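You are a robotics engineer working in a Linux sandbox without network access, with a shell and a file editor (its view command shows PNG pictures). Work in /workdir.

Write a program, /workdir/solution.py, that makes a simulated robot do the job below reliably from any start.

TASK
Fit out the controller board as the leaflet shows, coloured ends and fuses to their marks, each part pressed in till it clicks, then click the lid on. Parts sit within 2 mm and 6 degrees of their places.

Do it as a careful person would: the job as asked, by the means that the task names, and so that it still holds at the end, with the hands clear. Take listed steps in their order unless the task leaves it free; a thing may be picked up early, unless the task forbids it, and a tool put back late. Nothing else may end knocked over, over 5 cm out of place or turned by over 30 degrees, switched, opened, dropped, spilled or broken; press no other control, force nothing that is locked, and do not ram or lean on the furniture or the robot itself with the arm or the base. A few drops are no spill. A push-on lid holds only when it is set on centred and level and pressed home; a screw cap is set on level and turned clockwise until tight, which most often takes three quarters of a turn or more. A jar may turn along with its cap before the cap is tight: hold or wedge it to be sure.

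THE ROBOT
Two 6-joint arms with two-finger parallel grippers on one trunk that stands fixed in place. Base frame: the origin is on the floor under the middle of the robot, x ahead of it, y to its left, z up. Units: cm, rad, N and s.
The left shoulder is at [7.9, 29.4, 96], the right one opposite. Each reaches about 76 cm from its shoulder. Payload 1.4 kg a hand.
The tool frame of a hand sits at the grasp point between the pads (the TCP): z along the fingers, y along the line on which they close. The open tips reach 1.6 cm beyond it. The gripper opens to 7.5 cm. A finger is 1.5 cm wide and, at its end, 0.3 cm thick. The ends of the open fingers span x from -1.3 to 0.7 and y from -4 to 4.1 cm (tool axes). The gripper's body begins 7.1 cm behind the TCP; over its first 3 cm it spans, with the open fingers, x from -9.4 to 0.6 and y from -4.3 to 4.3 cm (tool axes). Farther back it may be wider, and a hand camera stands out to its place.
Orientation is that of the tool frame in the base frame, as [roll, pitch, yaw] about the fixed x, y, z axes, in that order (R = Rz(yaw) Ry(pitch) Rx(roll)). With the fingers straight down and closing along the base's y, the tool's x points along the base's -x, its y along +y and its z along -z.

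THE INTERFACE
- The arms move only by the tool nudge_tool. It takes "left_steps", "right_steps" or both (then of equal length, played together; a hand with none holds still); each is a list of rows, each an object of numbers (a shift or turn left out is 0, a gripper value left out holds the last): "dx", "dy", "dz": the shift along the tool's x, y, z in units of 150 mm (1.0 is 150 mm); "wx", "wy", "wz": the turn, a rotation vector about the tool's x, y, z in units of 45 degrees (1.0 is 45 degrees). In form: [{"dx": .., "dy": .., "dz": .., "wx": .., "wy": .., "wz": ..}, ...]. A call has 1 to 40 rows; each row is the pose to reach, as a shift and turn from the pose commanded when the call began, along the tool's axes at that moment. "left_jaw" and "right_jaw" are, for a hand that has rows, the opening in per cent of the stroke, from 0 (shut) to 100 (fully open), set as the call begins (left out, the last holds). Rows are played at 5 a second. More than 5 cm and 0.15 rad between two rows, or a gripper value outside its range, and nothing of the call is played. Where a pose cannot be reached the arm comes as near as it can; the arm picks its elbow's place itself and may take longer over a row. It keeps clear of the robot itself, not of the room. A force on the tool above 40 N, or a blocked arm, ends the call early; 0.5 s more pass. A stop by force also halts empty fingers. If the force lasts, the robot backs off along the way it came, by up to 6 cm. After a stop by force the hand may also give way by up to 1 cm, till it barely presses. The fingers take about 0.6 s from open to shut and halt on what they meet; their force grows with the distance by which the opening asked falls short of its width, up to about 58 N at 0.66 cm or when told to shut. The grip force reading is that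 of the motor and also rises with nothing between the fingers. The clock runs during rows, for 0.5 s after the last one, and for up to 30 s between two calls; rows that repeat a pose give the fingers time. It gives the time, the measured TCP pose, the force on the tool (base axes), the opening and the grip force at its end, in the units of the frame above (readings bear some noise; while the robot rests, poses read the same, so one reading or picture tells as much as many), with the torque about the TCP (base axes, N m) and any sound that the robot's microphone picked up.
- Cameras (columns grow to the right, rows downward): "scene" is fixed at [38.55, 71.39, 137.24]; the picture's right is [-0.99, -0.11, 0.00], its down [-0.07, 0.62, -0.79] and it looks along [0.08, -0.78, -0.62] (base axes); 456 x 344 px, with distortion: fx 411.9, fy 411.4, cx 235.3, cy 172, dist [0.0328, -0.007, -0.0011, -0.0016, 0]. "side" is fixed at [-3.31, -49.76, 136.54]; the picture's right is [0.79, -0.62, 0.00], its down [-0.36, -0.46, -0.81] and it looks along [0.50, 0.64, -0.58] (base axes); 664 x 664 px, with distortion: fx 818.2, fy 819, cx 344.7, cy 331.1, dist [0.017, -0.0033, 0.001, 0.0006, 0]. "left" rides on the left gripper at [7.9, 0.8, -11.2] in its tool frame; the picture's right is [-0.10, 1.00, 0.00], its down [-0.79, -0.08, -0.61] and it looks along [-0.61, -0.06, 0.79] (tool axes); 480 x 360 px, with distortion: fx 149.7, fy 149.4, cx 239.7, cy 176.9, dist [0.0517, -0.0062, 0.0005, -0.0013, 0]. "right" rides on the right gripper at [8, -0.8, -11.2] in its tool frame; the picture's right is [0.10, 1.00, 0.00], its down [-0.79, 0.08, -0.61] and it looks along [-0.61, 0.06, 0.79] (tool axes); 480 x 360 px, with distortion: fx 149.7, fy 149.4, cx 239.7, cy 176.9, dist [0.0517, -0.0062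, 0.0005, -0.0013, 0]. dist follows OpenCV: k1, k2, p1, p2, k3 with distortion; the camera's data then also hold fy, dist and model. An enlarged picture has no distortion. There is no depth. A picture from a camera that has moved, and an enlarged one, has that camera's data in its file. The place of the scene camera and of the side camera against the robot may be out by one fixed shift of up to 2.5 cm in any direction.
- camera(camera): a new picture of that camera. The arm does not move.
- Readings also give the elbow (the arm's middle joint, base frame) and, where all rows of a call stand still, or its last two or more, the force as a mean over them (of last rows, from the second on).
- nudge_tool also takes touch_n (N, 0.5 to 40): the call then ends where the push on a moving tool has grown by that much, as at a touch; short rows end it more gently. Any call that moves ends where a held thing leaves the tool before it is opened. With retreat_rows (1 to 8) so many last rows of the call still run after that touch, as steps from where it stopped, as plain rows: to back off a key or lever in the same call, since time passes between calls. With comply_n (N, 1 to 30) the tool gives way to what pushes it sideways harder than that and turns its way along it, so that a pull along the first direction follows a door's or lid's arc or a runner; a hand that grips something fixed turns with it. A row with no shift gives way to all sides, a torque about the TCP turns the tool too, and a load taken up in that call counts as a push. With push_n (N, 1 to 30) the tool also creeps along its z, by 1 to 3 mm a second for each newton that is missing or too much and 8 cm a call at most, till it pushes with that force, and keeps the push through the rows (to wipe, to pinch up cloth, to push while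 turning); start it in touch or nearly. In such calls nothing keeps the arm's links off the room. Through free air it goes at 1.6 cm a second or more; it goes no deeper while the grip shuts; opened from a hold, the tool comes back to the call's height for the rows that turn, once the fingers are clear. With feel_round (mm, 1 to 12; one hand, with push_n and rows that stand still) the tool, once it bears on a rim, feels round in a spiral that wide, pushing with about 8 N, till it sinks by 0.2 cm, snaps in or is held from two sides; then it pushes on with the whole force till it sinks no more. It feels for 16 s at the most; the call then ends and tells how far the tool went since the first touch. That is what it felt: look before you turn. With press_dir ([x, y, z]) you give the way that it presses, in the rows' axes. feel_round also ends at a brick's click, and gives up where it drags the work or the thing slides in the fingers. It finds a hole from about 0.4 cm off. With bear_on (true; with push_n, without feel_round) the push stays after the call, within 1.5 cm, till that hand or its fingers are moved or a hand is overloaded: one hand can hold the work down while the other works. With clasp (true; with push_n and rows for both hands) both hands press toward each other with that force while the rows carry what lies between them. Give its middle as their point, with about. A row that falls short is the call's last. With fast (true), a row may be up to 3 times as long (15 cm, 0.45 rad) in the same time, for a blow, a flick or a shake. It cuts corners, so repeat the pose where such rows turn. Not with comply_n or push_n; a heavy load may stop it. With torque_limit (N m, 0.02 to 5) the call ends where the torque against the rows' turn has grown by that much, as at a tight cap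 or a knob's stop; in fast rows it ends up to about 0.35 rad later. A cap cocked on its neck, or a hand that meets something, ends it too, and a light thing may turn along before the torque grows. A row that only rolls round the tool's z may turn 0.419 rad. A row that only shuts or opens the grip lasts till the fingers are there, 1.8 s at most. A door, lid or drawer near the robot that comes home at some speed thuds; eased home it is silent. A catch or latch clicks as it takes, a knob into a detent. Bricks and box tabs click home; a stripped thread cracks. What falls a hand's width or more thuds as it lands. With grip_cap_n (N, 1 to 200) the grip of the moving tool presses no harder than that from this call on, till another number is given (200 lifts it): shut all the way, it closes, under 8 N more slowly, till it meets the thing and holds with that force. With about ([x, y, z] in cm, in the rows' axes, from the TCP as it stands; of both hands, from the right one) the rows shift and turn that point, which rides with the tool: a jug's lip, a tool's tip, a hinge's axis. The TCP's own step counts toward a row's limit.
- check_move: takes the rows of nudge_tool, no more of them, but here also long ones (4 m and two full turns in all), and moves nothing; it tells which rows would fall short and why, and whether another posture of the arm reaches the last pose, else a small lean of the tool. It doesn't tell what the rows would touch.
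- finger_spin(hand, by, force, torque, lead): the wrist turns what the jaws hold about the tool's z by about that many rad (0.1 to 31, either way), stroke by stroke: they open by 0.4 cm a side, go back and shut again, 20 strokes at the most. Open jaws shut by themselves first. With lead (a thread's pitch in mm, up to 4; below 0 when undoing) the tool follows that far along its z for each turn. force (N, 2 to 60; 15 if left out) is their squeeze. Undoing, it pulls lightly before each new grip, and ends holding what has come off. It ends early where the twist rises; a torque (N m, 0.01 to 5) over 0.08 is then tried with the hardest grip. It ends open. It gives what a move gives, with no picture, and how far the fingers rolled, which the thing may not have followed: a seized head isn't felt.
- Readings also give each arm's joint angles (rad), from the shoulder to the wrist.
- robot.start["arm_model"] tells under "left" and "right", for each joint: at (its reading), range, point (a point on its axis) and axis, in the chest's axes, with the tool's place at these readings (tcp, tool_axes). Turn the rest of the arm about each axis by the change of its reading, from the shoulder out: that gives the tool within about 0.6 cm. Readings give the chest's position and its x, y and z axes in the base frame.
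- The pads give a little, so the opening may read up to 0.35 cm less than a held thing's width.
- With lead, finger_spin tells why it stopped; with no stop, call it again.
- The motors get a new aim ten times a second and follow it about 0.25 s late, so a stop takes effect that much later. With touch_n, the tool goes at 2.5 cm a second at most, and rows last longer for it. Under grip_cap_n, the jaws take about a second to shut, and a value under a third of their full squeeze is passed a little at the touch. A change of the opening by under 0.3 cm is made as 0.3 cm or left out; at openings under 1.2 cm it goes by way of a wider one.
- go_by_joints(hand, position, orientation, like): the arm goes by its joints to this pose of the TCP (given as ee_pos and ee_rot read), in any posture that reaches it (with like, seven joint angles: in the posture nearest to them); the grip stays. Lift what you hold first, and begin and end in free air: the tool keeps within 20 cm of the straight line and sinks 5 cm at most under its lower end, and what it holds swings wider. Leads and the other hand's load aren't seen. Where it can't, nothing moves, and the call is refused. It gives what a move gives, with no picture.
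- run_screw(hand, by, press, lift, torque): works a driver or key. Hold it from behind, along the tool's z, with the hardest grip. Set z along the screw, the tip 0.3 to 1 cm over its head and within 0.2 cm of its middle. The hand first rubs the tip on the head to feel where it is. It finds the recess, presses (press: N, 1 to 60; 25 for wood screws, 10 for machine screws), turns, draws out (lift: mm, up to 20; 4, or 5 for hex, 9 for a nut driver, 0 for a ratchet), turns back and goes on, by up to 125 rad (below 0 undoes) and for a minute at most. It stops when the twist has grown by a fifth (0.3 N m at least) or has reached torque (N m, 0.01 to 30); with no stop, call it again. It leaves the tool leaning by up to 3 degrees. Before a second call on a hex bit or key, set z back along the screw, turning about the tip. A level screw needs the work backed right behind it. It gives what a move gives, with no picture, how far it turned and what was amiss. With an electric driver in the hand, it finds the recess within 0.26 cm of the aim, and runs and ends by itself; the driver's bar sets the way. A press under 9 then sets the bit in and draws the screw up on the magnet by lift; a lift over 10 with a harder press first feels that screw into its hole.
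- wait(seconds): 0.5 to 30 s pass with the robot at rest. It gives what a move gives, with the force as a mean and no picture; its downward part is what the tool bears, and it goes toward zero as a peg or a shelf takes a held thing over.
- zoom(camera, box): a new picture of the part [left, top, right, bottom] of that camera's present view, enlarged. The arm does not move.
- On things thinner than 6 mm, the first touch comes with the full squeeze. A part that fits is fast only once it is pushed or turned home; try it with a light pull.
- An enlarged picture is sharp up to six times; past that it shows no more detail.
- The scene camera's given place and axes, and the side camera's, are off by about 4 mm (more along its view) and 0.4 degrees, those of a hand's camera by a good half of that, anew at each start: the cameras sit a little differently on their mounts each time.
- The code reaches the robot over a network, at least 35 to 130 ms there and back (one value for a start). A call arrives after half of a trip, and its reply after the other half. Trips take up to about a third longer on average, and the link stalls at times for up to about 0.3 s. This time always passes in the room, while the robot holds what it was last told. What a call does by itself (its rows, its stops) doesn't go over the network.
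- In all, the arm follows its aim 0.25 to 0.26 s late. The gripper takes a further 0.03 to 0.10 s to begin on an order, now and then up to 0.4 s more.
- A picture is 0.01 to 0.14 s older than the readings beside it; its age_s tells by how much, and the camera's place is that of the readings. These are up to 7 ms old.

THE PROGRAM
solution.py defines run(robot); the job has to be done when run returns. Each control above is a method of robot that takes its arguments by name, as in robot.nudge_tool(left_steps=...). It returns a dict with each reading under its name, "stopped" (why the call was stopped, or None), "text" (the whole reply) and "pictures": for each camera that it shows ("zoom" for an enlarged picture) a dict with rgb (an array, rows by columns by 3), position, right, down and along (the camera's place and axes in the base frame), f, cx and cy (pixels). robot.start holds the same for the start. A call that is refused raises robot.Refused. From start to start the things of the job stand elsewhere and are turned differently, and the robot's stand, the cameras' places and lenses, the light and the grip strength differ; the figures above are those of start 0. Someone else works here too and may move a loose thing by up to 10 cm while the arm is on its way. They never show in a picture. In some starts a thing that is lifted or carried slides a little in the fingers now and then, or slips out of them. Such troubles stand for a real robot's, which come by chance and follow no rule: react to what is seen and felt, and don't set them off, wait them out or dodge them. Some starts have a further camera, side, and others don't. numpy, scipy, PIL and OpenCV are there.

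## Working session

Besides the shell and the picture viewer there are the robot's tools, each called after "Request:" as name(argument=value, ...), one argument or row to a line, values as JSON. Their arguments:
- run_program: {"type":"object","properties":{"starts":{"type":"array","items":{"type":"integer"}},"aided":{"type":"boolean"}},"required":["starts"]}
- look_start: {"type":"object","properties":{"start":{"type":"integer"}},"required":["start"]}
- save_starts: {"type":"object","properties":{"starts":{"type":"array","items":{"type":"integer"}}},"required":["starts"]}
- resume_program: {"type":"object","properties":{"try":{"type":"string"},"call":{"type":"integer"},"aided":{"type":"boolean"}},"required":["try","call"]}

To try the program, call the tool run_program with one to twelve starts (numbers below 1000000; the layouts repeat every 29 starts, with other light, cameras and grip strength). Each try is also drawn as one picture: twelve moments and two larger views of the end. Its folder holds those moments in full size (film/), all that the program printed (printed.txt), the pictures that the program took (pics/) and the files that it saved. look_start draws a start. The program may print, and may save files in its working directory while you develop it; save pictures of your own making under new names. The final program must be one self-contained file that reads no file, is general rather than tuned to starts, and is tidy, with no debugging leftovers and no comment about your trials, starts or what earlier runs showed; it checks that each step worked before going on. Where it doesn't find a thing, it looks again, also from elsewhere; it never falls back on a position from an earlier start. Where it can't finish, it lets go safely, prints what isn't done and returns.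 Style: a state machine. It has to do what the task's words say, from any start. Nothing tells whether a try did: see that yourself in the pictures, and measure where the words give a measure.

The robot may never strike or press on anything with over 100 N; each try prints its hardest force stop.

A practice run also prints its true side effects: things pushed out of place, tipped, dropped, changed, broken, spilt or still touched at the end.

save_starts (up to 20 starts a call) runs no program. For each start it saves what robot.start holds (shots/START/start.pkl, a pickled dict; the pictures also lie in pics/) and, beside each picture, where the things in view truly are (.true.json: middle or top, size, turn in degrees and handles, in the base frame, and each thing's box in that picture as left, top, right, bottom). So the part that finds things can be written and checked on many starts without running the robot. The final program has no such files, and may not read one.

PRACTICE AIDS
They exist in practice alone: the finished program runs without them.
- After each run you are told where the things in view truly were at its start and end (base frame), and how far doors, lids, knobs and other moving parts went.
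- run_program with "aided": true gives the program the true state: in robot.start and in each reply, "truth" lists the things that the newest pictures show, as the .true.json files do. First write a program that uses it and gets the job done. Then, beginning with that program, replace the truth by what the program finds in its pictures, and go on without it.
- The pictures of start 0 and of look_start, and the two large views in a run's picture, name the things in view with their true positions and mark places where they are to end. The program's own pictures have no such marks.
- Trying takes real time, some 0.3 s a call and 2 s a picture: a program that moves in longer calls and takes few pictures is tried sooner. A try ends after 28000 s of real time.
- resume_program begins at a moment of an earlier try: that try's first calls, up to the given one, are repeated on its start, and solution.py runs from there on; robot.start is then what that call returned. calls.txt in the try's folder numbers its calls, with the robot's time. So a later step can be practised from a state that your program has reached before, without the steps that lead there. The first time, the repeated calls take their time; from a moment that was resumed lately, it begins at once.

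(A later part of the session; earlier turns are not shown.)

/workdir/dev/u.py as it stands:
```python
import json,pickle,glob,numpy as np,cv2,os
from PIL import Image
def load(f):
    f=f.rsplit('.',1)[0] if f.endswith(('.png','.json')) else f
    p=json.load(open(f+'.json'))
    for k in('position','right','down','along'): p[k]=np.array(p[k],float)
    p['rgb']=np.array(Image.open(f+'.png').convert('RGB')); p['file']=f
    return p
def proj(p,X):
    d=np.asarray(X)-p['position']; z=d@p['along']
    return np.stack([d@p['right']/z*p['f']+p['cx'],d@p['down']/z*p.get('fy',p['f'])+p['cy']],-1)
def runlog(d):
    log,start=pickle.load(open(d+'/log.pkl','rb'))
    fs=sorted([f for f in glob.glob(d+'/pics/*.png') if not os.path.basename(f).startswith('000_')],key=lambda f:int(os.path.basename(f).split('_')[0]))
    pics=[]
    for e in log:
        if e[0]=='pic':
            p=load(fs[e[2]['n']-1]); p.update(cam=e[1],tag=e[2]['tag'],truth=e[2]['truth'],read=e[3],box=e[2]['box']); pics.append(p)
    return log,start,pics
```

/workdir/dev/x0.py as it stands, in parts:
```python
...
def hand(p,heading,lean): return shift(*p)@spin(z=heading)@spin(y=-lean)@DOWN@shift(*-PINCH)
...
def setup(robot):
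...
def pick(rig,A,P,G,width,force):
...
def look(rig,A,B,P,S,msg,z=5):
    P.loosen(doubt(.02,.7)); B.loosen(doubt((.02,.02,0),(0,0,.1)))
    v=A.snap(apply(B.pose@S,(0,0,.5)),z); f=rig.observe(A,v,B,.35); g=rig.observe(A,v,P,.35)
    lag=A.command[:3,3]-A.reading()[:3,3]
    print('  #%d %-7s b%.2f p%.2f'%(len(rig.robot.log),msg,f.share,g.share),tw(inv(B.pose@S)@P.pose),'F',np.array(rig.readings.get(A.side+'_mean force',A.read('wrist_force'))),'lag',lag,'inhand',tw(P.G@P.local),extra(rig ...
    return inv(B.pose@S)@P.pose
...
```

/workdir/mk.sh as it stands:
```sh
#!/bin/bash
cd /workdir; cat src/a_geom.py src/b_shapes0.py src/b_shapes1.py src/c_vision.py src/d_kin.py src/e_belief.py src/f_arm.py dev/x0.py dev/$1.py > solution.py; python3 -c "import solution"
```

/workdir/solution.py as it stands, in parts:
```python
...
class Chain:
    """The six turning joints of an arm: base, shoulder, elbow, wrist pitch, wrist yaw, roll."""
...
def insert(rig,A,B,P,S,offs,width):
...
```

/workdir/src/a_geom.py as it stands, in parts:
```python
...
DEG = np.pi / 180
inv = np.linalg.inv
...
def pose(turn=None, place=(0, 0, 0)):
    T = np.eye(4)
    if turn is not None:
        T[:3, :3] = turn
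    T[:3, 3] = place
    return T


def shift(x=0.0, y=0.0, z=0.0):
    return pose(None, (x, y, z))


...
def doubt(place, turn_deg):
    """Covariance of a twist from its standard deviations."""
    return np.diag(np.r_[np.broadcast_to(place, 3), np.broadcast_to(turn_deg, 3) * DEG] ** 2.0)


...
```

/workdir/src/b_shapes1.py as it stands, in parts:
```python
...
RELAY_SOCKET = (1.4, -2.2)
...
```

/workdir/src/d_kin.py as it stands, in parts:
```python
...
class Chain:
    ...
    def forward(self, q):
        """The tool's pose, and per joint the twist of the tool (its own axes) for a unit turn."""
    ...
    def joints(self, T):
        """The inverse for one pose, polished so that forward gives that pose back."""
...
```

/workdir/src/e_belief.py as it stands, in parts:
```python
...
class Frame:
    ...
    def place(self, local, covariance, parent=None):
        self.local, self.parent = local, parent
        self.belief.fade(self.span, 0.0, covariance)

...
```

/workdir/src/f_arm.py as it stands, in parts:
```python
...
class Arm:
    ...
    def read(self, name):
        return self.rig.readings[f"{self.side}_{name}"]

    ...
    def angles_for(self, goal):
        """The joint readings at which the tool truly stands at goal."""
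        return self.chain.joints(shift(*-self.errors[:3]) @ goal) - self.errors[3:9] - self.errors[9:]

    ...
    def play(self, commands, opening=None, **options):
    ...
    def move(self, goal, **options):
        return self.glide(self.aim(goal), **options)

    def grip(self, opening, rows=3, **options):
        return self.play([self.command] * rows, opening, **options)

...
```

```bash
cd /workdir && ls runs/009_start13/pics/*.png | head -30 | xargs -n1 basename | tr '\n' ' '; cat v/mont.py; sed -n 30,78p dev/pm.py; cat dev/ba.py
```

```text
000_left.png 000_right.png 000_scene.png 000_side.png 003_zoom.png 004_zoom.png 007_zoom.png 009_zoom.png 013_zoom.png 014_zoom.png 016_zoom.png 018_zoom.png 020_zoom.png 024_zoom.png 027_zoom.png 029_zoom.png 031_zoom.png 034_zoom.png 036_zoom.png 038_zoom.png 041_zoom.png 043_zoom.png 045_zoom.png 048_zoom.png 050_zoom.png 052_zoom.png 055_zoom.png 057_zoom.png 059_zoom.png 063_zoom.png import sys
from PIL import Image, ImageDraw
# usage: mont.py out cols cell files...
out,cols,s=sys.argv[1],int(sys.argv[2]),int(sys.argv[3]); fs=sys.argv[4:]
ims=[Image.open(f).convert('RGB') for f in fs]
ims=[im.resize((s,int(im.size[1]*s/im.size[0])),Image.LANCZOS) for im in ims]
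h=max(im.size[1] for im in ims)
W=Image.new('RGB',(s*cols,h*((len(ims)+cols-1)//cols)))
for i,im in enumerate(ims):
    ImageDraw.Draw(im).text((2,2),fs[i].split('/')[-1],fill=(255,255,0))
    W.paste(im,((i%cols)*s,(i//cols)*h))
W.save(out)
def relay(p):
    S=[block('yellow',0,0,p.W,p.L,p.z0,p.top,bevel=p.c)]+[block('metal',s*p.bx,t*p.by,.08,p.bw,0,p.z0,'none') for s in(-1,1) for t in(-1,1)]
    return Shape(S,4)
PAR['radio']=dict(W=2.6,L=4.0,z0=.85,z1=1.0,hz=.6,hl=3.05,hy=0,px=1.143,sw=1.7,sl=2.4,sy=.5,top=1.8,gw=2.3,gl=.95,gy=-1.4,pw=.064)
def radio(p):
    S=[block('purple',0,0,p.W,p.L,p.z0,p.z1),block('metal',0,p.sy,p.sw,p.sl,p.z1,p.top,'all'),mark('gold',0,p.gy,p.gw,p.gl,p.z1)]
    for s in(-1,1):
        S+=[block('black',s*p.px,p.hy,.25,p.hl,p.hz,p.z0)]+[block('pins',s*p.px,p.hy+(i-5.5)*.254,p.pw,p.pw,0,p.hz) for i in range(12)]
    return Shape(S,4)
PAR['fuse']=dict(W=1.9,L=.5,top=1.9,cz=1.7,bw=1.8,bl=.4,z0=.65,hw=2.4,hy=.32,hd=.4,hz=.6,hz0=-0.05)
def fuse(p,c='red'):
    S=[block(c,0,0,p.W,p.L,p.cz,p.top),block(c,0,0,p.bw,p.bl,p.z0,p.cz)]+[block('black',0,s*p.hy,p.hw,p.hd,p.hz0,p.hz) for s in(-1,1)]
    return Shape(S,4)
PAR['lid']=dict(W=19.7,L=13.7,top=4.3,fw=4.0,fz=6.2,v0=4.0,vp=.8,vw=.3,vl=8.)
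def lid(p):
    S=[block('lid',0,0,p.W,p.L,0,p.top,'all'),block('black',0,0,p.fw,p.fw,p.top,p.fz)]+[mark('black',s*(p.v0+i*p.vp),0,p.vw,p.vl,p.top) for s in(-1,1) for i in range(6)]
    return Shape(S,7)
PAR['fingers']=dict(z0=1.6,f0=.35,b0=-.7,t0=.2,g0=0, z1=1.1,f1=.68,b1=-1.15,t1=.3,g1=0, z2=-.6,f2=.8,b2=-2.3,t2=.7,g2=0, z3=-4,f3=1.1,b3=-4.6,t3=2.1,g3=.15,w=3.)
def fingers(p):
    L=[[getattr(p,k+str(i)) for k in 'zbfgt'] for i in range(4)]; S=[]
    for s in(-1,1):
        for a,b in zip(L,L[1:]):
            S.append(('finger',np.array([[l[1+i],s*(p.w/2+l[3+j]),l[0]] for i in(0,1) for j in(0,1) for l in(b,a)]),'outline',0))
    return Shape(S,5)
import os
if os.path.exists('/workdir/dev/par.json'):
    for k,v in json.load(open('/workdir/dev/par.json')).items(): PAR[k].update({a:b for a,b in v.items() if a in PAR[k]})
def make(n,**k): return globals()[n](NS(**{**PAR[n],**k}))
TN={'board':'controller board','driver':'motor driver','terminal':'terminal block','relay':'plug-in relay','radio':'radio module','fuse':'red blade fuse','lid':'fan lid'}
def tpose(t): return flat_pose(*t['centre'][:2],t['foot_top_z'][0],t['yaw']*DEG)
def draw(view,items,k=2,crop=False,size=None):
    im=cv2.resize(np.clip(view.rgb,0,255).astype(np.uint8),None,fx=k,fy=k,interpolation=cv2.INTER_CUBIC); A=[]
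    for shape,T,others in items:
        e=Edges(view,shape,T,others,shape.spacing)
        if not len(e.at): continue
        o,m=e.search(view,3); ok=(m*(abs(o)<1.3)).max(1)>.12; A.append(e.at)
        for a,g in zip(e.at,ok): cv2.circle(im,tuple(int(x*16) for x in (a+.5)*k-.5),16,(0,255,255) if g else (255,0,255),-1,cv2.LINE_AA,4)
    if crop and A:
        A=np.concatenate(A)*k; c=(A.min(0)+A.max(0))/2; r=int((A.max(0)-A.min(0)).max()*.6)
        im=cv2.getRectSubPix(im,(2*r,2*r),tuple(map(float,c)))
    if size: im=cv2.resize(im,(size,im.shape[0]*size//im.shape[1]),interpolation=cv2.INTER_AREA)
    return im
def sheet(ims,cols,f='/workdir/v/a.png',labels=None):
    h=max(i.shape[0] for i in ims); w=max(i.shape[1] for i in ims)
    W=np.zeros((h*((len(ims)+cols-1)//cols),w*cols,3),np.uint8)
    for n,i in enumerate(ims):
        W[n//cols*h:n//cols*h+i.shape[0],n%cols*w:n%cols*w+i.shape[1]]=i
        if labels: cv2.putText(W,str(labels[n]),(n%cols*w+3,n//cols*h+14),0,.5,(255,255,0),1,cv2.LINE_AA)
    Image.fromarray(W).save(f)
from pm import *
np.set_printoptions(precision=3,suppress=True,linewidth=150)
def bundle(name,views,Ts,fixed,bands=(3,2,1.5,1,1,.8),others=None,sig=0.3,priors=None,kw=None):
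    keys=[k for k in PAR[name] if k not in fixed]; n=len(keys)
    for band in bands:
        S=make(name); dS=[make(name,**{k:PAR[name][k]+1e-4}) for k in keys]
        H=np.eye(n)/sig**2; g=np.zeros(n); back=[]; rs=[]
        for i,v in enumerate(views):
            if kw: S=make(name,**kw[i]); dS=[make(name,**kw[i],**{k:PAR[name][k]+1e-4}) for k in keys]
            T=Ts[i]; e=Edges(v,S,T,others[i] if others else (),3); o,m=e.search(v,int(3*band)+2)
            pull=m*np.exp(-.5*(o/band)**2); tot=pull.sum(1); gap=(pull*o).sum(1)/(tot+1e-9); w=tot/(tot+.15)
            _,J=e.offsets_at(v,T)
            K=np.stack([((d.edge_points(e.solid,e.edge,e.part,inv(T)[:3,3])-e.points)*J[:,:3]).sum(1)/1e-4 for d in dS],1)
            P=weights(1,3) if not priors else priors[i][1]
            A=J.T@(J*w[:,None])+P; Bm=J.T@(K*w[:,None]); a=J.T@(w*gap)-(P@twist_of(inv(priors[i][0])@T) if priors else 0)
            H+=K.T@(K*w[:,None])-Bm.T@np.linalg.solve(A,Bm); g+=K.T@(w*gap)-Bm.T@np.linalg.solve(A,a); back.append((A,Bm,a)); rs.append((np.sqrt((w*gap**2).sum()/w.sum()),(w>.4).mean()))
        dp=np.linalg.solve(H,g)
        for k,d in zip(keys,dp): PAR[name][k]+=d
        for i,(A,Bm,a) in enumerate(back): Ts[i]=Ts[i]@twisted(np.linalg.solve(A,a-Bm@dp))
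    sd=np.sqrt(np.diag(inv(H)))
    print(name,len(views),np.mean(rs,0),' '.join(f'{k}={PAR[name][k]:.3f}'+('?' if s>.02 else '') for k,s in zip(keys,sd)))
    J=json.load(open('dev/par.json')) if os.path.exists('dev/par.json') else {}
    J[name]=PAR[name]; json.dump(J,open('dev/par.json','w'))
```

View /workdir/v/a.png

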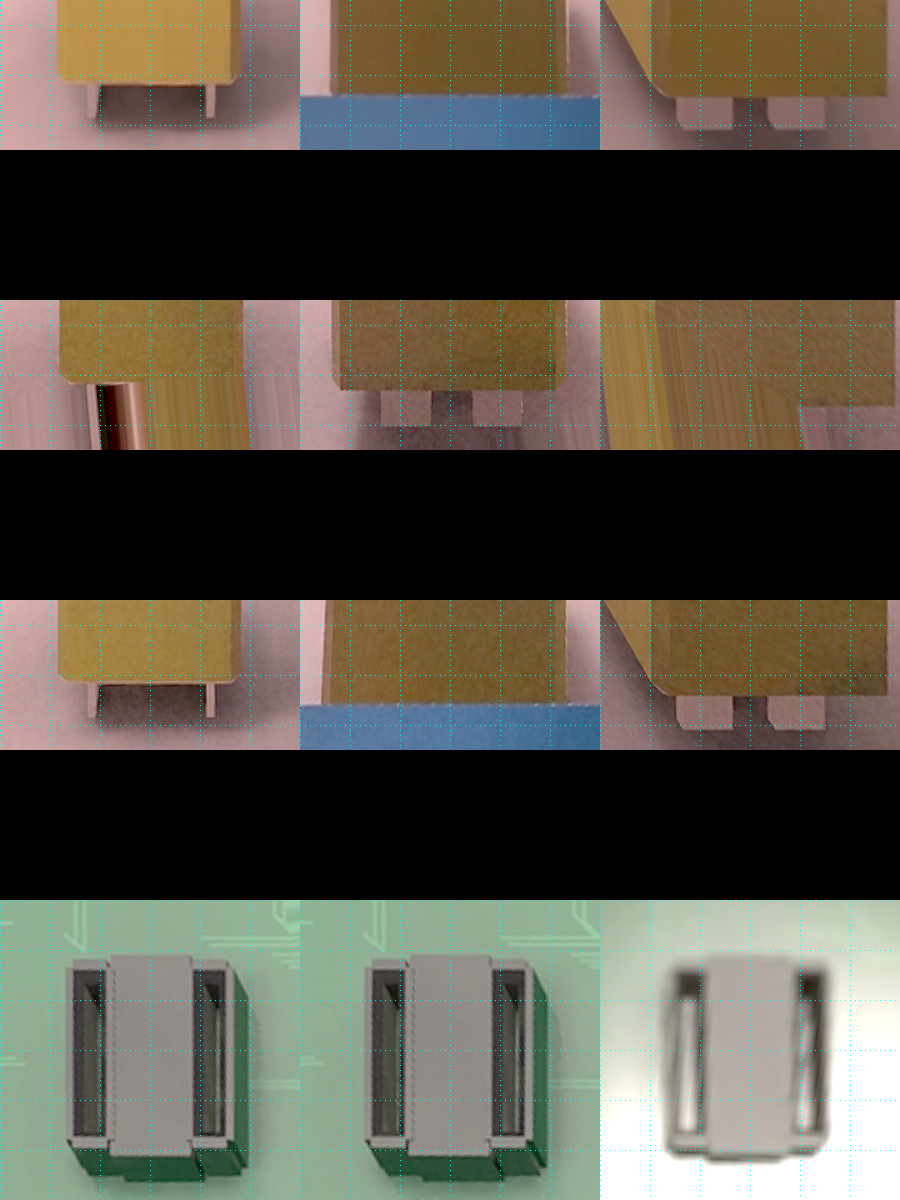

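```bash
cd /workdir && cat > dev/e7.py <<'EOF'
LAG=np.array([0.07,0.35,0.3,0.7,0.5,1.2])*DEG
def true_q(A,T): return A.chain.joints(shift(*-A.errors[:3])@T)
def dither(A,qc,amps):
    rows=[]
    for k,a in enumerate(amps):
        rows+=[A.chain.forward(qc+LAG*a*(-1)**k*np.array([1,1,-1,1,1,1]))[0]]*2
    A.play(rows+[A.chain.forward(qc)[0]])
def main(robot):
    rig,A,B,get=setup(robot)
    var=int(B.pose[1,3]>13)+int(B.pose[1,3]>18)
    P=get('plug-in relay')[0]; S=shift(*RELAY_SOCKET,1.75)
    P.G=hand((0,0,2.2),90*DEG,25*DEG); pick(rig,A,P,P.G,1.8,40)
    goal=lambda h,o=(0,0):B.pose@S@shift(*o,h)@inv(P.local)
    A.move(goal(3),hold=3); look(rig,A,B,P,S,'hover',2.5)
    A.move(goal(1)); look(rig,A,B,P,S,'hover')
    rng=np.random.default_rng(1); out=[]
    for mode in('lead','d1','d2'):
        for k in range(9):
            o=rng.normal(0,.1,2); h=rng.uniform(.6,1.2); g=goal(h,o)
            if mode=='lead': A.move(g,pace=.3)
            else:
                qc=A.chain.joints(A.command)+true_q(A,g)-true_q(A,A.pose) if (k or mode=='d2') else A.angles_for(g)
                dither(A,qc,[1.6,1.4,1.2,1,.8,.6] if mode=='d1' else np.linspace(2,.5,13))
            X=look(rig,A,B,P,S,mode); g=goal(h,o)
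            out.append((mode,X[:3,3]-(*o,h),(true_q(A,A.pose)-true_q(A,g))/DEG,(A.chain.joints(A.command)-A.angles)/DEG))
    for o in out: print(*o)
    g=goal(.25,[(0,0),(.12,.12),(0,-.15)][var]); dither(A,A.chain.joints(A.command)+true_q(A,g)-true_q(A,A.pose),[1.6,1.4,1.2,1,.8,.6]); look(rig,A,B,P,S,'low')
    C=A.command
    for d in(.7,.9,1.1,1.3,1.6,1.9,2.2):
        r=A.play([shift(0,0,-d)@C]+[shift(r*np.cos(a),r*np.sin(a),-d)@C for a,r in zip(np.arange(16)*np.pi/3,np.linspace(.4,.1,16))]+[shift(0,0,-d)@C]*3)
        look(rig,A,B,P,S,'wig%.1f'%d)
        if r.get('heard') or A.read('mean force')[2]>28: break
    A.move(shift(z=.05)@A.pose); look(rig,A,B,P,S,'relax')
    A.grip(2.7); P.place(P.pose,doubt(.1,1))
    A.move(shift(z=5)@A.pose); look(rig,A,B,P,S,'up')
    print('\n'*30+'.'*2500)
EOF
./mk.sh e7
```

```text
(no output)
```

Request:
run_program(
  starts=[3,12,13],
  aided=true,
)

```text
start 3: the program ran to its end; ended at 177 s after 100 calls; force stops 0; side effects: none; picture: runs/010_start3/film.png
truly, at the start (base frame, cm): controller board middle [45.7, 10.8, 75.0], turned -87.0 degrees; motor driver middle [52.8, -4.7, 75.6], turned -88.0 degrees; motor driver middle [53.0, -9.7, 75.6], turned -88.0 degrees; motor driver middle [53.2, -14.7, 75.6], turned -88.0 degrees; motor driver middle [48.0, -4.9, 75.6], turned -88.0 degrees; motor driver middle [48.2, -9.9, 75.6], turned -88.0 degrees; red blade fuse middle [33.8, -5.5, 75.4], turned -88.0 degrees; blue blade fuse middle [34.0, -10.5, 75.4], turned -88.0 degrees; terminal block middle [42.7, -5.1, 75.4], turned -88.0 degrees; terminal block middle [42.9, -10.1, 75.4], turned -88.0 degrees; plug-in relay middle [47.7, -14.9, 75.8], turned -88.0 degrees; radio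 module middle [37.6, -15.3, 75.3], turned -88.0 degrees; fan lid middle [44.2, -26.0, 77.5], turned 2.0 degrees; antistatic tray middle [43.8, -17.8, 74.6], turned -88.0 degrees; purple t-shirt middle [35.8, 35.9, 77.9], its own corners (two of the hem, then the upper outer ends) [[39.0, 40.0, 74.5], [36.5, 35.1, 74.5], [24.6, 34.8, 74.5], [31.9, 38.4, 74.5]], the middle of its top edge [33.4, 36.7, 81.3], 16% lying open; laundry basket middle [35.8, 37.0, 77.5], turned -90.0 degrees
truly, at the end (base frame, cm): controller board middle [45.7, 10.8, 75.0], turned -87.0 degrees; motor driver middle [52.8, -4.7, 75.6], turned -88.0 degrees; motor driver middle [53.0, -9.7, 75.6], turned -88.0 degrees; motor driver middle [53.2, -14.7, 75.6], turned -88.0 degrees; motor driver middle [48.0, -4.9, 75.6], turned -88.0 degrees; motor driver middle [48.2, -9.9, 75.6], turned -88.0 degrees; red blade fuse middle [33.8, -5.5, 75.4], turned -88.0 degrees; blue blade fuse middle [34.0, -10.5, 75.4], turned -88.0 degrees; terminal block middle [43.2, -5.2, 75.4], turned -83.0 degrees; terminal block middle [43.2, -10.2, 75.4], turned -94.0 degrees; plug-in relay middle [47.7, -14.9, 75.8], turned -88.0 degrees; radio module middle [37.6, -15.3, 75.3], turned -88.0 degrees; fan lid middle [44.2, -26.0, 77.5], turned 2.0 degrees; purple t-shirt middle [35.8, 35.9, 77.9], its own corners (two of the hem, then the upper outer ends) [[39.0, 40.0, 74.5], [36.5, 35.1, 74.5], [24.6, 34.8, 74.5], [31.9, 38.4, 74.5]], the middle of its top edge [33.4, 36.7, 81.3], 16% lying open; folded teal t-shirt middle [39.1, -48.5, 77.1], turned -89.0 degrees; laundry basket middle [35.8, 37.0, 77.5], turned -90.0 degrees
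................................................................................................................................................................................................................................................................................................................................................................................................................................................................................................................................................................................................................................................................................................................................................................................................................................................................................................................................................................................................................................................................................................................................................................................................................................................................................................................................................................................................................................................................................................................................................................................................................................................................................................................................................................................................................................................................................................................................................................................................................................................................................................................................................................................................................................................................................................................................................................................................................................................................................................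...................................................................................................

start 12: the program ran to its end; ended at 164 s after 96 calls; force stops 0; side effects: none; picture: runs/010_start12/film.png
truly, at the start (base frame, cm): controller board middle [41.9, 15.5, 75.0], turned -92.0 degrees; motor driver middle [50.4, 0.2, 75.6], turned -89.0 degrees; motor driver middle [50.5, -4.8, 75.6], turned -89.0 degrees; motor driver middle [50.6, -9.8, 75.6], turned -89.0 degrees; motor driver middle [45.6, 0.1, 75.6], turned -89.0 degrees; motor driver middle [45.7, -4.9, 75.6], turned -89.0 degrees; red blade fuse middle [31.4, -0.1, 75.4], turned -89.0 degrees; blue blade fuse middle [31.5, -5.1, 75.4], turned -89.0 degrees; terminal block middle [40.3, 0.0, 75.4], turned -89.0 degrees; terminal block middle [40.4, -5.0, 75.4], turned -89.0 degrees; plug-in relay middle [45.1, -9.9, 75.8], turned -89.0 degrees; radio module middle [35.0, -10.1, 75.3], turned -89.0 degrees; fan lid middle [41.3, -20.9, 77.5], turned 1.0 degrees; antistatic tray middle [41.1, -12.6, 74.6], turned -89.0 degrees; folded teal t-shirt middle [39.1, -43.5, 77.1], turned -89.0 degrees; folded teal t-shirt middle [40.0, -44.2, 75.0], turned -91.0 degrees
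truly, at the end (base frame, cm): controller board middle [42.0, 15.5, 75.0], turned -92.0 degrees; motor driver middle [50.4, 0.2, 75.6], turned -89.0 degrees; motor driver middle [50.5, -4.8, 75.6], turned -89.0 degrees; motor driver middle [50.6, -9.8, 75.6], turned -89.0 degrees; motor driver middle [45.6, 0.1, 75.6], turned -89.0 degrees; motor driver middle [45.7, -4.9, 75.6], turned -89.0 degrees; red blade fuse middle [31.4, -0.1, 75.4], turned -89.0 degrees; blue blade fuse middle [31.5, -5.1, 75.4], turned -89.0 degrees; terminal block middle [40.3, 0.0, 75.4], turned -89.0 degrees; terminal block middle [40.4, -5.0, 75.4], turned -89.0 degrees; plug-in relay middle [39.8, 14.2, 76.6], turned -92.0 degrees; radio module middle [35.0, -10.1, 75.3], turned -89.0 degrees; fan lid middle [41.3, -20.9, 77.5], turned 1.0 degrees; folded teal t-shirt middle [39.1, -43.5, 77.1], turned -89.0 degrees; purple t-shirt middle [35.8, 40.9, 77.9], its own corners (two of the hem, then the upper outer ends) [[39.0, 45.0, 74.5], [36.5, 40.1, 74.5], [24.6, 39.8, 74.5], [31.9, 43.4, 74.5]], the middle of its top edge [33.4, 41.7, 81.3], 16% lying open; antistatic tray middle [41.1, -12.6, 74.6], turned -89.0 degrees
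................................................................................................................................................................................................................................................................................................................................................................................................................................................................................................................................................................................................................................................................................................................................................................................................................................................................................................................................................................................................................................................................................................................................................................................................................................................................................................................................................................................................................................................................................................................................................................................................................................................................................................................................................................................................................................................................................................................................................................................................................................................................................................................................................................................................................................................................................................................................................................................................................................................................................................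...................................................................................................

start 13: the program ran to its end; ended at 171 s after 96 calls; force stops 0; side effects: none; picture: runs/010_start13/film.png
truly, at the start (base frame, cm): controller board middle [44.2, 21.2, 75.0], turned -91.0 degrees; motor driver middle [50.5, 5.1, 75.6], turned -87.0 degrees; motor driver middle [50.7, 0.1, 75.6], turned -87.0 degrees; motor driver middle [51.0, -4.9, 75.6], turned -87.0 degrees; motor driver middle [45.7, 4.9, 75.6], turned -87.0 degrees; motor driver middle [45.9, -0.1, 75.6], turned -87.0 degrees; red blade fuse middle [31.5, 4.1, 75.4], turned -87.0 degrees; blue blade fuse middle [31.8, -0.9, 75.4], turned -87.0 degrees; terminal block middle [40.4, 4.6, 75.4], turned -87.0 degrees; terminal block middle [40.6, -0.4, 75.4], turned -87.0 degrees; plug-in relay middle [45.5, -5.2, 75.8], turned -87.0 degrees; radio module middle [35.4, -5.7, 75.3], turned -87.0 degrees; fan lid middle [42.1, -16.4, 77.5], turned 3.0 degrees; folded teal t-shirt middle [39.1, -38.5, 77.1], turned -89.0 degrees; folded teal t-shirt middle [40.0, -39.2, 75.0], turned -91.0 degrees; antistatic tray middle [41.7, -8.1, 74.6], turned -87.0 degrees
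truly, at the end (base frame, cm): controller board middle [44.2, 21.2, 75.0], turned -91.0 degrees; motor driver middle [50.5, 5.1, 75.6], turned -87.0 degrees; motor driver middle [50.7, 0.1, 75.6], turned -87.0 degrees; motor driver middle [51.0, -4.9, 75.6], turned -87.0 degrees; motor driver middle [45.7, 4.9, 75.6], turned -87.0 degrees; motor driver middle [45.9, -0.1, 75.6], turned -87.0 degrees; red blade fuse middle [31.5, 4.1, 75.4], turned -87.0 degrees; blue blade fuse middle [31.8, -0.9, 75.4], turned -87.0 degrees; terminal block middle [40.4, 4.6, 75.4], turned -87.0 degrees; terminal block middle [40.6, -0.4, 75.4], turned -87.0 degrees; plug-in relay middle [42.0, 19.8, 76.6], turned -91.0 degrees; radio module middle [35.4, -5.7, 75.3], turned -87.0 degrees; fan lid middle [42.1, -16.4, 77.5], turned 3.0 degrees; folded teal t-shirt middle [39.1, -38.5, 77.1], turned -89.0 degrees; purple t-shirt middle [35.8, 45.9, 77.9], its own corners (two of the hem, then the upper outer ends) [[39.0, 50.0, 74.5], [36.5, 45.1, 74.5], [24.6, 44.8, 74.5], [31.9, 48.4, 74.5]], the middle of its top edge [33.4, 46.7, 81.3], 16% lying open; folded teal t-shirt middle [40.0, -39.2, 75.0], turned -91.0 degrees
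................................................................................................................................................................................................................................................................................................................................................................................................................................................................................................................................................................................................................................................................................................................................................................................................................................................................................................................................................................................................................................................................................................................................................................................................................................................................................................................................................................................................................................................................................................................................................................................................................................................................................................................................................................................................................................................................................................................................................................................................................................................................................................................................................................................................................................................................................................................................................................................................................................................................................................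...................................................................................................
```

```bash
cd /workdir && for s in 12 13; do grep -E '^(lead|d1|d2)|wig|low|relax' runs/010_start$s/printed.txt | cut -c1-135; done; head -10 runs/010_start3/printed.txt | cut -c1-150
```

```text
lead [-0.16 -0.14 -0.12] [-0.16  0.2  -0.14  0.52 -0.01  0.19] [ 0.1  -0.23  0.05 -0.64  0.52  0.66]
lead [-0.05 -0.16 -0.11] [ 0.09  0.07  0.15  0.03  0.05 -0.26] [-0.18 -0.33  0.03 -0.47 -0.3  -0.57]
lead [ 0.06  0.07 -0.01] [-0.04  0.25 -0.43  0.33 -0.15  0.08] [-0.06 -0.33 -0.17  0.54  0.    0.86]
lead [-0.07 -0.12 -0.04] [-0.   -0.09  0.22  0.01 -0.02 -0.14] [ 0.07 -0.27  0.18 -0.79  0.49  0.25]
lead [ 0.05 -0.07 -0.01] [ 0.11 -0.13  0.31 -0.32 -0.06 -0.14] [-0.03  0.34 -0.21 -0.29 -0.07  0.13]
lead [ 0.01 -0.02 -0.06] [-0.03  0.15 -0.11  0.11 -0.06  0.19] [-0.08  0.19 -0.22  0.66  0.29  0.37]
lead [-0.01 -0.21 -0.12] [ 0.16 -0.    0.3  -0.09  0.03 -0.19] [-0.14 -0.33  0.13  0.31 -0.05 -0.42]
lead [ 0.04 -0.12 -0.03] [ 0.13  0.12 -0.24  0.49 -0.03 -0.07] [-0.11  0.18 -0.38  0.58 -0.09  0.49]
lead [ 0.05 -0.21 -0.1 ] [ 0.13 -0.06  0.35 -0.16 -0.13 -0.03] [-0.17 -0.27  0.07 -0.6  -0.2  -0.22]
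d1 [-0.03 -0.    0.01] [-0.04  0.11 -0.31  0.48  0.04  0.22] [ 0.02 -0.04 -0.02 -0.04  0.05 -0.05]
d1 [-0.04 -0.   -0.04] [ 0.13  0.1  -0.05  0.08  0.42  0.33] [-0.08 -0.15  0.06 -0.08 -0.16 -0.11]
d1 [0.1  0.04 0.04] [ 0.08 -0.09  0.09 -0.23 -0.05  0.09] [-0.06 -0.13  0.14 -0.07 -0.07  0.03]
d1 [-0.14 -0.11 -0.01] [-0.12 -0.28  0.49 -0.31 -0.1  -0.51] [-0.09  0.14 -0.37  0.2   0.02 -0.02]
d1 [0.   0.08 0.  ] [-0.06  0.2  -0.38  0.31 -0.05 -0.06] [-0.11 -0.   -0.05 -0.02 -0.15 -0.12]
d1 [0.12 0.07 0.03] [ 0.04  0.06 -0.17 -0.02 -0.19 -0.1 ] [-0.13 -0.05  0.02  0.11  0.01 -0.01]
d1 [-0.02  0.11  0.04] [ 0.01  0.04 -0.13 -0.    0.2   0.04] [-0.09 -0.1   0.15  0.11 -0.1   0.01]
d1 [-0.08 -0.36 -0.16] [-0.04 -0.19  0.69 -0.24 -0.38 -0.37] [ 0.06 -0.01 -0.26 -0.03  0.1  -0.04]
d1 [-0.04  0.17  0.09] [-0.15  0.14 -0.52  0.44  0.06  0.04] [-0.03 -0.07 -0.02 -0.07  0.   -0.05]
d2 [0.17 0.02 0.01] [ 0.18  0.05 -0.09 -0.05 -0.06  0.15] [-0.04 -0.06  0.06 -0.03  0.12 -0.01]
d2 [-0.07  0.01  0.02] [-0.17 -0.02 -0.1   0.25 -0.08  0.25] [-0.02 -0.    0.02 -0.06  0.03 -0.21]
d2 [-0.01 -0.   -0.09] [ 0.09  0.18 -0.01 -0.1   0.23  0.11] [-0.06 -0.17 -0.01  0.09 -0.01 -0.09]
d2 [-0.01 -0.06 -0.01] [ 0.17 -0.12  0.29 -0.28  0.24 -0.11] [-0.04 -0.08 -0.1   0.07 -0.01 -0.04]
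d2 [0.05 0.09 0.11] [-0.02 -0.15 -0.03 -0.09 -0.11 -0.29] [ 0.   -0.02 -0.01  0.06  0.04  0.05]
d2 [-0.01 -0.09 -0.05] [-0.01 -0.03  0.16 -0.04 -0.07  0.14] [-0.06 -0.04 -0.04 -0.04  0.14  0.05]
d2 [-0.02  0.11  0.08] [ 0.02 -0.   -0.2   0.15  0.31  0.3 ] [ 0.01 -0.03  0.05 -0.02  0.08  0.16]
d2 [ 0.   -0.01 -0.03] [ 0.05  0.1  -0.1   0.12  0.05 -0.07] [-0.15 -0.03  0.03  0.02 -0.07  0.09]
d2 [ 0.09 -0.    0.  ] [ 0.03  0.1  -0.2   0.2  -0.18  0.07] [-0.12 -0.09  0.16 -0.09  0.02  0.  ]
  #81 low     b0.65 p0.61 [ 0.03  0.10  0.18 |  0.1   0.1   0.2] F [ 1.4 -1.  -1.8] lag [0.03 0.08 0.03] inhand [-0.03  0.03  0.19 | -1
  #83 wig0.7  b0.63 p0.84 [-0.02  0.12 -0.07 |  0.9   0.3   0.3] F [-4.45  1.88 11.88] lag [ 0.05 -0.07 -0.31] inhand [-0.03  0.04  0.1
  #85 wig0.9  b0.62 p0.79 [-0.02  0.11 -0.11 |  1.3   0.3   0.3] F [-6.15  1.75 15.39] lag [ 0.1  -0.07 -0.42] inhand [-0.03  0.05  0.1
  #87 wig1.1  b0.64 p0.86 [-0.02  0.10 -0.15 |  1.4   0.4   0.0] F [-9.2   2.78 22.43] lag [ 0.09 -0.11 -0.52] inhand [-0.03  0.05  0.1
  #89 wig1.3  b0.64 p0.85 [-0.01  0.03 -0.32 |  1.2   0.7  -0.1] F [-8.87  2.36 22.29] lag [ 0.12 -0.09 -0.58] inhand [-0.04  0.06  0.2
  #91 wig1.6  b0.64 p0.86 [-0.02  0.11 -0.63 |  0.6   0.4   0.1] F [-8.56  3.05 23.01] lag [ 0.05 -0.1  -0.53] inhand [-0.03  0.05  0.2
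  #93 relax   b0.64 p0.90 [-0.02  0.06 -0.60 |  0.1   0.2  -0.1] F [-3.5 -0.2  4.2] lag [-0.06  0.06 -0.01] inhand [-0.02  0.04  0.20 |
lead [-0.04 -0.23 -0.1 ] [-0.06  0.32 -0.53  1.17 -0.12  0.28] [-0.06  0.39 -0.01 -0.74 -0.5  -0.89]
lead [-0.08 -0.13 -0.05] [-0.05 -0.11  0.31 -0.13 -0.02 -0.14] [ 0.05 -0.25  0.19 -0.79 -0.07 -0.75]
lead [-0.11 -0.01  0.01] [-0.24  0.14 -0.4   0.64 -0.19 -0.22] [-0.04 -0.05 -0.24  0.47  0.18  0.7 ]
lead [-0.03 -0.09 -0.04] [ 0.02 -0.1   0.27 -0.15  0.14  0.39] [ 0.1  -0.24  0.25 -0.93  0.47  0.43]
lead [0.06 0.07 0.07] [ 0.03 -0.14  0.1  -0.24 -0.08 -0.06] [-0.04  0.24 -0.03 -0.56 -0.43 -0.79]
lead [-0.05  0.09  0.02] [-0.04 -0.04  0.11 -0.33  0.13 -0.01] [ 0.19  0.31 -0.32  0.84  0.4   0.72]
lead [ 0.01 -0.11 -0.02] [ 0.39  0.01 -0.01  0.23  0.62  0.08] [-0.17 -0.3   0.09  0.09 -0.52 -0.57]
lead [0.03 0.01 0.12] [-0.12 -0.03 -0.41  0.64 -0.33 -0.08] [-0.19  0.15  0.05 -0.1  -0.66 -0.27]
lead [ 0.03 -0.2  -0.03] [ 0.09 -0.23  0.39 -0.07 -0.07  0.12] [-0.06 -0.06 -0.07 -0.56  0.43 -0.56]
d1 [-0.13  0.06  0.13] [-0.48 -0.27  0.03  0.09 -0.51 -0.03] [-0.15  0.11  0.02 -0.15 -0.19 -0.08]
d1 [ 0.07 -0.07 -0.09] [ 0.35 -0.01  0.36 -0.48  0.47  0.26] [ 0.08  0.1  -0.07 -0.01  0.08 -0.14]
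d1 [-0.08 -0.24 -0.09] [ 0.24  0.13 -0.15  0.69  0.43 -0.25] [-0.02  0.2  -0.37 -0.13 -0.12  0.01]
d1 [0.01 0.16 0.06] [-0.07  0.11 -0.3   0.09 -0.03  0.03] [-0.04  0.1  -0.13 -0.15 -0.08  0.02]
d1 [ 0.02  0.08 -0.  ] [ 0.04  0.06 -0.02 -0.17  0.2   0.42] [-0.1  -0.03  0.12 -0.28 -0.19 -0.1 ]
d1 [0.04 0.04 0.08] [-0.02 -0.1  -0.08  0.08 -0.16 -0.15] [-0.08  0.11  0.05 -0.18 -0.08  0.01]
d1 [-0.03  0.01 -0.05] [-0.1   0.11 -0.04 -0.07 -0.29 -0.81] [-0.04 -0.    0.1  -0.14 -0.16  0.05]
d1 [ 0.02 -0.01  0.08] [-0.06 -0.18  0.07  0.01 -0.27 -0.29] [ 0.01  0.18  0.05 -0.22 -0.07  0.13]
d1 [-0.1   0.01 -0.02] [-0.27  0.13 -0.25  0.35 -0.16  0.16] [-0.02  0.15 -0.03 -0.12 -0.1   0.14]
d2 [ 0.11 -0.03 -0.02] [ 0.12  0.02  0.03 -0.05 -0.05  0.26] [-0.07  0.09  0.05 -0.15 -0.12 -0.01]
d2 [ 0.06 -0.03  0.04] [-0.09 -0.09 -0.01  0.11 -0.39 -0.05] [-0.03  0.21 -0.06 -0.1   0.07 -0.16]
d2 [-0.1  -0.21 -0.18] [-0.08  0.18  0.11  0.17 -0.1  -0.16] [ 0.02 -0.    0.   -0.45  0.09 -0.02]
d2 [0.03 0.2  0.13] [-0.23  0.04 -0.44  0.26 -0.45 -0.47] [ 0.11  0.05  0.06 -0.25  0.21  0.03]
d2 [-0.02 -0.02 -0.03] [ 0.09 -0.09  0.31 -0.38  0.2  -0.04] [ 0.02  0.06  0.05 -0.25 -0.03 -0.05]
d2 [-0.02 -0.02 -0.03] [-0.1  -0.04  0.2  -0.27 -0.2  -0.26] [ 0.04  0.01  0.06 -0.28  0.02  0.19]
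d2 [0.01 0.08 0.04] [-0.04  0.04 -0.17  0.09  0.04  0.21] [ 0.01  0.01  0.12 -0.24  0.01  0.01]
d2 [ 0.07 -0.03  0.04] [ 0.12  0.01 -0.19  0.33  0.02  0.09] [-0.02 -0.    0.3  -0.56 -0.    0.01]
d2 [-0.05 -0.21 -0.21] [-0.08  0.    0.62 -0.58 -0.19 -0.01] [-0.   -0.07 -0.14 -0.18  0.04  0.01]
  #81 low     b0.67 p0.63 [ 0.02  0.12  0.34 |  0.5  -0.1  -0.1] F [ 0.3  0.1 -1.3] lag [-0.06 -0.03  0.12] inhand [ 0.02  0.21  0.34 |
  #83 wig0.7  b0.68 p0.84 [ 0.01  0.16 -0.06 |  0.8  -0.1  -0.3] F [-2.9   0.98  6.91] lag [-0.01 -0.06 -0.13] inhand [ 0.02  0.21  0.3
  #85 wig0.9  b0.68 p0.87 [ 0.01  0.14 -0.10 |  0.8  -0.1  -0.2] F [-3.45  0.96 12.12] lag [-0.   -0.1  -0.25] inhand [ 0.02  0.21  0.3
  #87 wig1.1  b0.68 p0.84 [ 0.01  0.12 -0.13 |  0.9  -0.2  -0.3] F [-3.3   0.18 16.58] lag [ 0.04 -0.11 -0.4 ] inhand [ 0.02  0.22  0.3
  #89 wig1.3  b0.67 p0.84 [ 0.01  0.11 -0.16 |  1.1   0.1  -0.4] F [-9.78  2.46 23.46] lag [ 0.04 -0.13 -0.5 ] inhand [ 0.02  0.22  0.3
  #91 wig1.6  b0.65 p0.85 [ 0.01  0.04 -0.59 |  0.9   0.0  -0.5] F [-3.69  0.64 17.2 ] lag [ 0.1  -0.11 -0.39] inhand [ 0.02  0.22  0.3
  #93 relax   b0.68 p0.85 [ 0.01 -0.01 -0.55 |  0.8  -0.0  -0.7] F [ 3.1 -1.6 -0.9] lag [-0.07  0.03  0.04] inhand [ 0.02  0.22  0.34 |
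fingers 0.8938053097345132 101 [-0.00 -0.23  0.01 | -0.2  -0.1   0.1]
board 0.83 387 [-0.52 -0.26  0.01] [ 0.26 -0.08 -0.08 -1.03  1.76 -0.67]
board 0.75 410 [-0.52 -0.29 -0.01] [ 0.19 -0.11 -0.07 -0.94  1.95 -1.26]
  pick 0.91 64 [-13.76 -10.94  1.40 |  2.9  -3.8  -0.6]
  pick 0.82 64 [-10.51 -8.53 -0.01 |  2.2  -2.9   0.1]
  pick 0.84 57 [-8.18 -6.54 -0.50 |  2.4  -2.5  -1.1]
  pick 0.93 57 [-7.20 -5.81 -0.78 |  2.3  -2.6  -0.7]
  grip 0.0 0.1 
  held 0.00 0 [ 0.00  5.81  0.24 | -2.2   0.0   0.0] 0.0 
  #23 hover   b0.63 p0.00 [-0.00  0.17  2.97 |  0.3  -0.4  -0.5] F [ 3.51 -3.6  -1.67] lag [ 0.01 -0.23  0.17] inhand [ 0.00  5.81  0.24 | -2.2   0.0 
```

```bash
cd /workdir && cat > v/t14.py <<'EOF'
import json,glob,numpy as np,pickle
L={}
for s in range(29):
    T=[]
    for f in glob.glob(f'shots/{s}/pics/*.true.json'):
        d=json.load(open(f)); d=d if isinstance(d,list) else d.get('things',d)
        for t in d:
            c=t.get('centre') or t.get('middle')
            if not any(u['name']==t['name'] and np.allclose(u['c'],c,atol=.3) for u in T): T.append(dict(t,c=c))
    L[s]=T
    if s==0:
        for t in T:
            if 'driver' not in t['name']: print({k:v for k,v in t.items() if k in('name','centre','size','yaw','foot_top_z')})
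    print(s,len([t for t in T if 'shirt' not in t['name'] and 'basket' not in t['name']]),[(t['name'][:6],t['c'][:2],t.get('yaw')) for t in T if t['name'][:6] in('laundr','antist','contro')])
pickle.dump(L,open('dev/layouts.pkl','wb'))
EOF
python3 v/t14.py; python3 - <<'EOF'
import sys; sys.path.insert(0,'/workdir')
from solution import *
st=pickle.load(open('/workdir/shots/0/start.pkl','rb')); c=Chain(st,'left'); print(c.range/DEG,c.wrist,c.links,abs(c.links),c.shoulder,c.base,c.at/DEG)
EOF
```

```text
{'name': 'controller board', 'centre': [57.7, 21.3, 75.0], 'size': [19.8, 13.8, 1.9], 'yaw': 0.0, 'foot_top_z': [74.0, 75.9]}
{'name': 'red blade fuse', 'centre': [37.6, 4.3, 75.4], 'size': [1.9, 0.5, 1.9], 'yaw': -86.0, 'foot_top_z': [74.5, 76.4]}
{'name': 'blue blade fuse', 'centre': [38.0, -0.7, 75.4], 'size': [1.9, 0.5, 1.9], 'yaw': -86.0, 'foot_top_z': [74.5, 76.4]}
{'name': 'terminal block', 'centre': [46.5, 4.8, 75.4], 'size': [2.1, 1.4, 2.1], 'yaw': -86.0, 'foot_top_z': [74.4, 76.5]}
{'name': 'terminal block', 'centre': [46.8, -0.1, 75.4], 'size': [2.1, 1.4, 2.1], 'yaw': -86.0, 'foot_top_z': [74.4, 76.5]}
{'name': 'plug-in relay', 'centre': [51.8, -4.8, 75.8], 'size': [1.8, 2.3, 2.8], 'yaw': -86.0, 'foot_top_z': [74.4, 77.2]}
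{'name': 'radio module', 'centre': [41.7, -5.5, 75.3], 'size': [2.6, 4.0, 1.8], 'yaw': -86.0, 'foot_top_z': [74.4, 76.2]}
{'name': 'fan lid', 'centre': [48.5, -16.1, 77.5], 'size': [19.7, 13.7, 6.3], 'yaw': 4.0, 'foot_top_z': [74.4, 80.7]}
{'name': 'antistatic tray', 'centre': [47.9, -7.8, 74.6], 'size': [32.5, 26.0, 1.1], 'yaw': -86.0, 'foot_top_z': [74.0, 75.1]}
{'name': 'purple t-shirt', 'centre': [45.8, 45.9, 77.9]}
{'name': 'laundry basket', 'centre': [45.8, 47.0, 77.5], 'size': [28.0, 24.5, 7.0], 'yaw': -90.0, 'foot_top_z': [74.0, 81.0]}
0 14 [('contro', [57.7, 21.3], 0.0), ('antist', [47.9, -7.8], -86.0), ('laundr', [45.8, 47.0], -90.0)]
1 13 [('contro', [42.8, 20.1], 35.0)]
2 13 [('contro', [47.8, 18.6], -21.0)]
3 14 [('contro', [45.7, 10.8], -87.0), ('antist', [43.8, -17.8], -88.0), ('laundr', [35.8, 37.0], -90.0)]
4 14 [('contro', [48.5, 15.0], -76.0), ('antist', [41.8, -14.2], -90.0)]
5 14 [('contro', [56.0, 10.5], 168.0), ('antist', [50.2, -17.4], -93.0), ('laundr', [45.8, 37.0], -90.0)]
6 14 [('contro', [45.6, 15.8], -90.0), ('antist', [40.3, -13.2], -92.0), ('laundr', [35.8, 42.0], -90.0)]
7 14 [('contro', [46.4, 20.9], -87.0), ('antist', [43.7, -8.3], -88.0)]
8 14 [('contro', [51.7, 15.9], -99.0), ('antist', [46.0, -13.2], -90.0), ('laundr', [40.8, 42.0], -90.0)]
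9 14 [('contro', [35.7, 17.0], -175.0), ('antist', [43.0, -11.6], -85.0), ('laundr', [35.8, 42.0], -90.0)]
10 14 [('contro', [50.0, 18.3], 11.0), ('antist', [48.7, -9.0], -91.0), ('laundr', [45.8, 47.0], -90.0)]
11 14 [('contro', [49.4, 11.9], -174.0), ('antist', [46.8, -19.2], -90.0)]
12 14 [('contro', [41.9, 15.5], -92.0), ('antist', [41.1, -12.6], -89.0)]
13 14 [('contro', [44.2, 21.2], -91.0), ('antist', [41.7, -8.1], -87.0)]
14 14 [('contro', [44.5, 20.2], -88.0), ('antist', [44.0, -9.0], -89.0)]
15 13 [('contro', [48.8, 15.5], -90.0)]
16 14 [('contro', [50.2, 16.0], -171.0), ('antist', [48.7, -11.4], -88.0), ('laundr', [45.8, 42.0], -90.0)]
17 14 [('contro', [49.4, 21.0], -171.0), ('antist', [46.8, -9.2], -90.0), ('laundr', [40.8, 47.0], -90.0)]
18 14 [('contro', [49.0, 20.9], -92.0), ('antist', [42.0, -8.0], -92.0), ('laundr', [40.8, 47.0], -90.0)]
19 14 [('contro', [50.5, 19.9], -26.0), ('antist', [46.8, -9.2], -90.0), ('laundr', [40.8, 47.0], -90.0)]
20 14 [('contro', [55.5, 17.1], -175.0), ('antist', [47.0, -9.8], -91.0), ('laundr', [45.8, 42.0], -90.0)]
21 14 [('contro', [49.0, 23.0], 177.0), ('antist', [42.9, -7.8], -88.0)]
22 13 [('contro', [50.9, 15.5], 178.0)]
23 14 [('contro', [44.8, 20.8], 97.0), ('antist', [46.3, -8.1], -88.0)]
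24 13 [('contro', [49.0, 20.5], -89.0)]
25 14 [('contro', [52.9, 11.6], 16.0), ('antist', [48.2, -19.1], -90.0), ('laundr', [45.8, 37.0], -90.0)]
26 14 [('contro', [41.6, 11.0], -161.0), ('antist', [41.4, -17.9], -93.0), ('laundr', [35.8, 37.0], -90.0)]
27 14 [('contro', [48.0, 16.0], -91.0), ('antist', [44.0, -13.1], -91.0)]
28 14 [('contro', [47.0, 23.0], 3.0), ('antist', [49.2, -6.9], -80.0)]
[[-148.  173.]
 [ -88.  118.]
 [   2.  175.]
 [ -88.   88.]
 [   2.  178.]
 [-118.  118.]] [ -4.4   -0.   -16.63] [ 6.29+25.64j 25.2  +1.06j  0.05 -7.4j ] [26.4  25.22  7.4 ] (2.0028208455578294+4.090000000000003j) [ 6.01 29.99 91.91] [16.45 13.79 87.56 78.28 89.62 16.  ]
```

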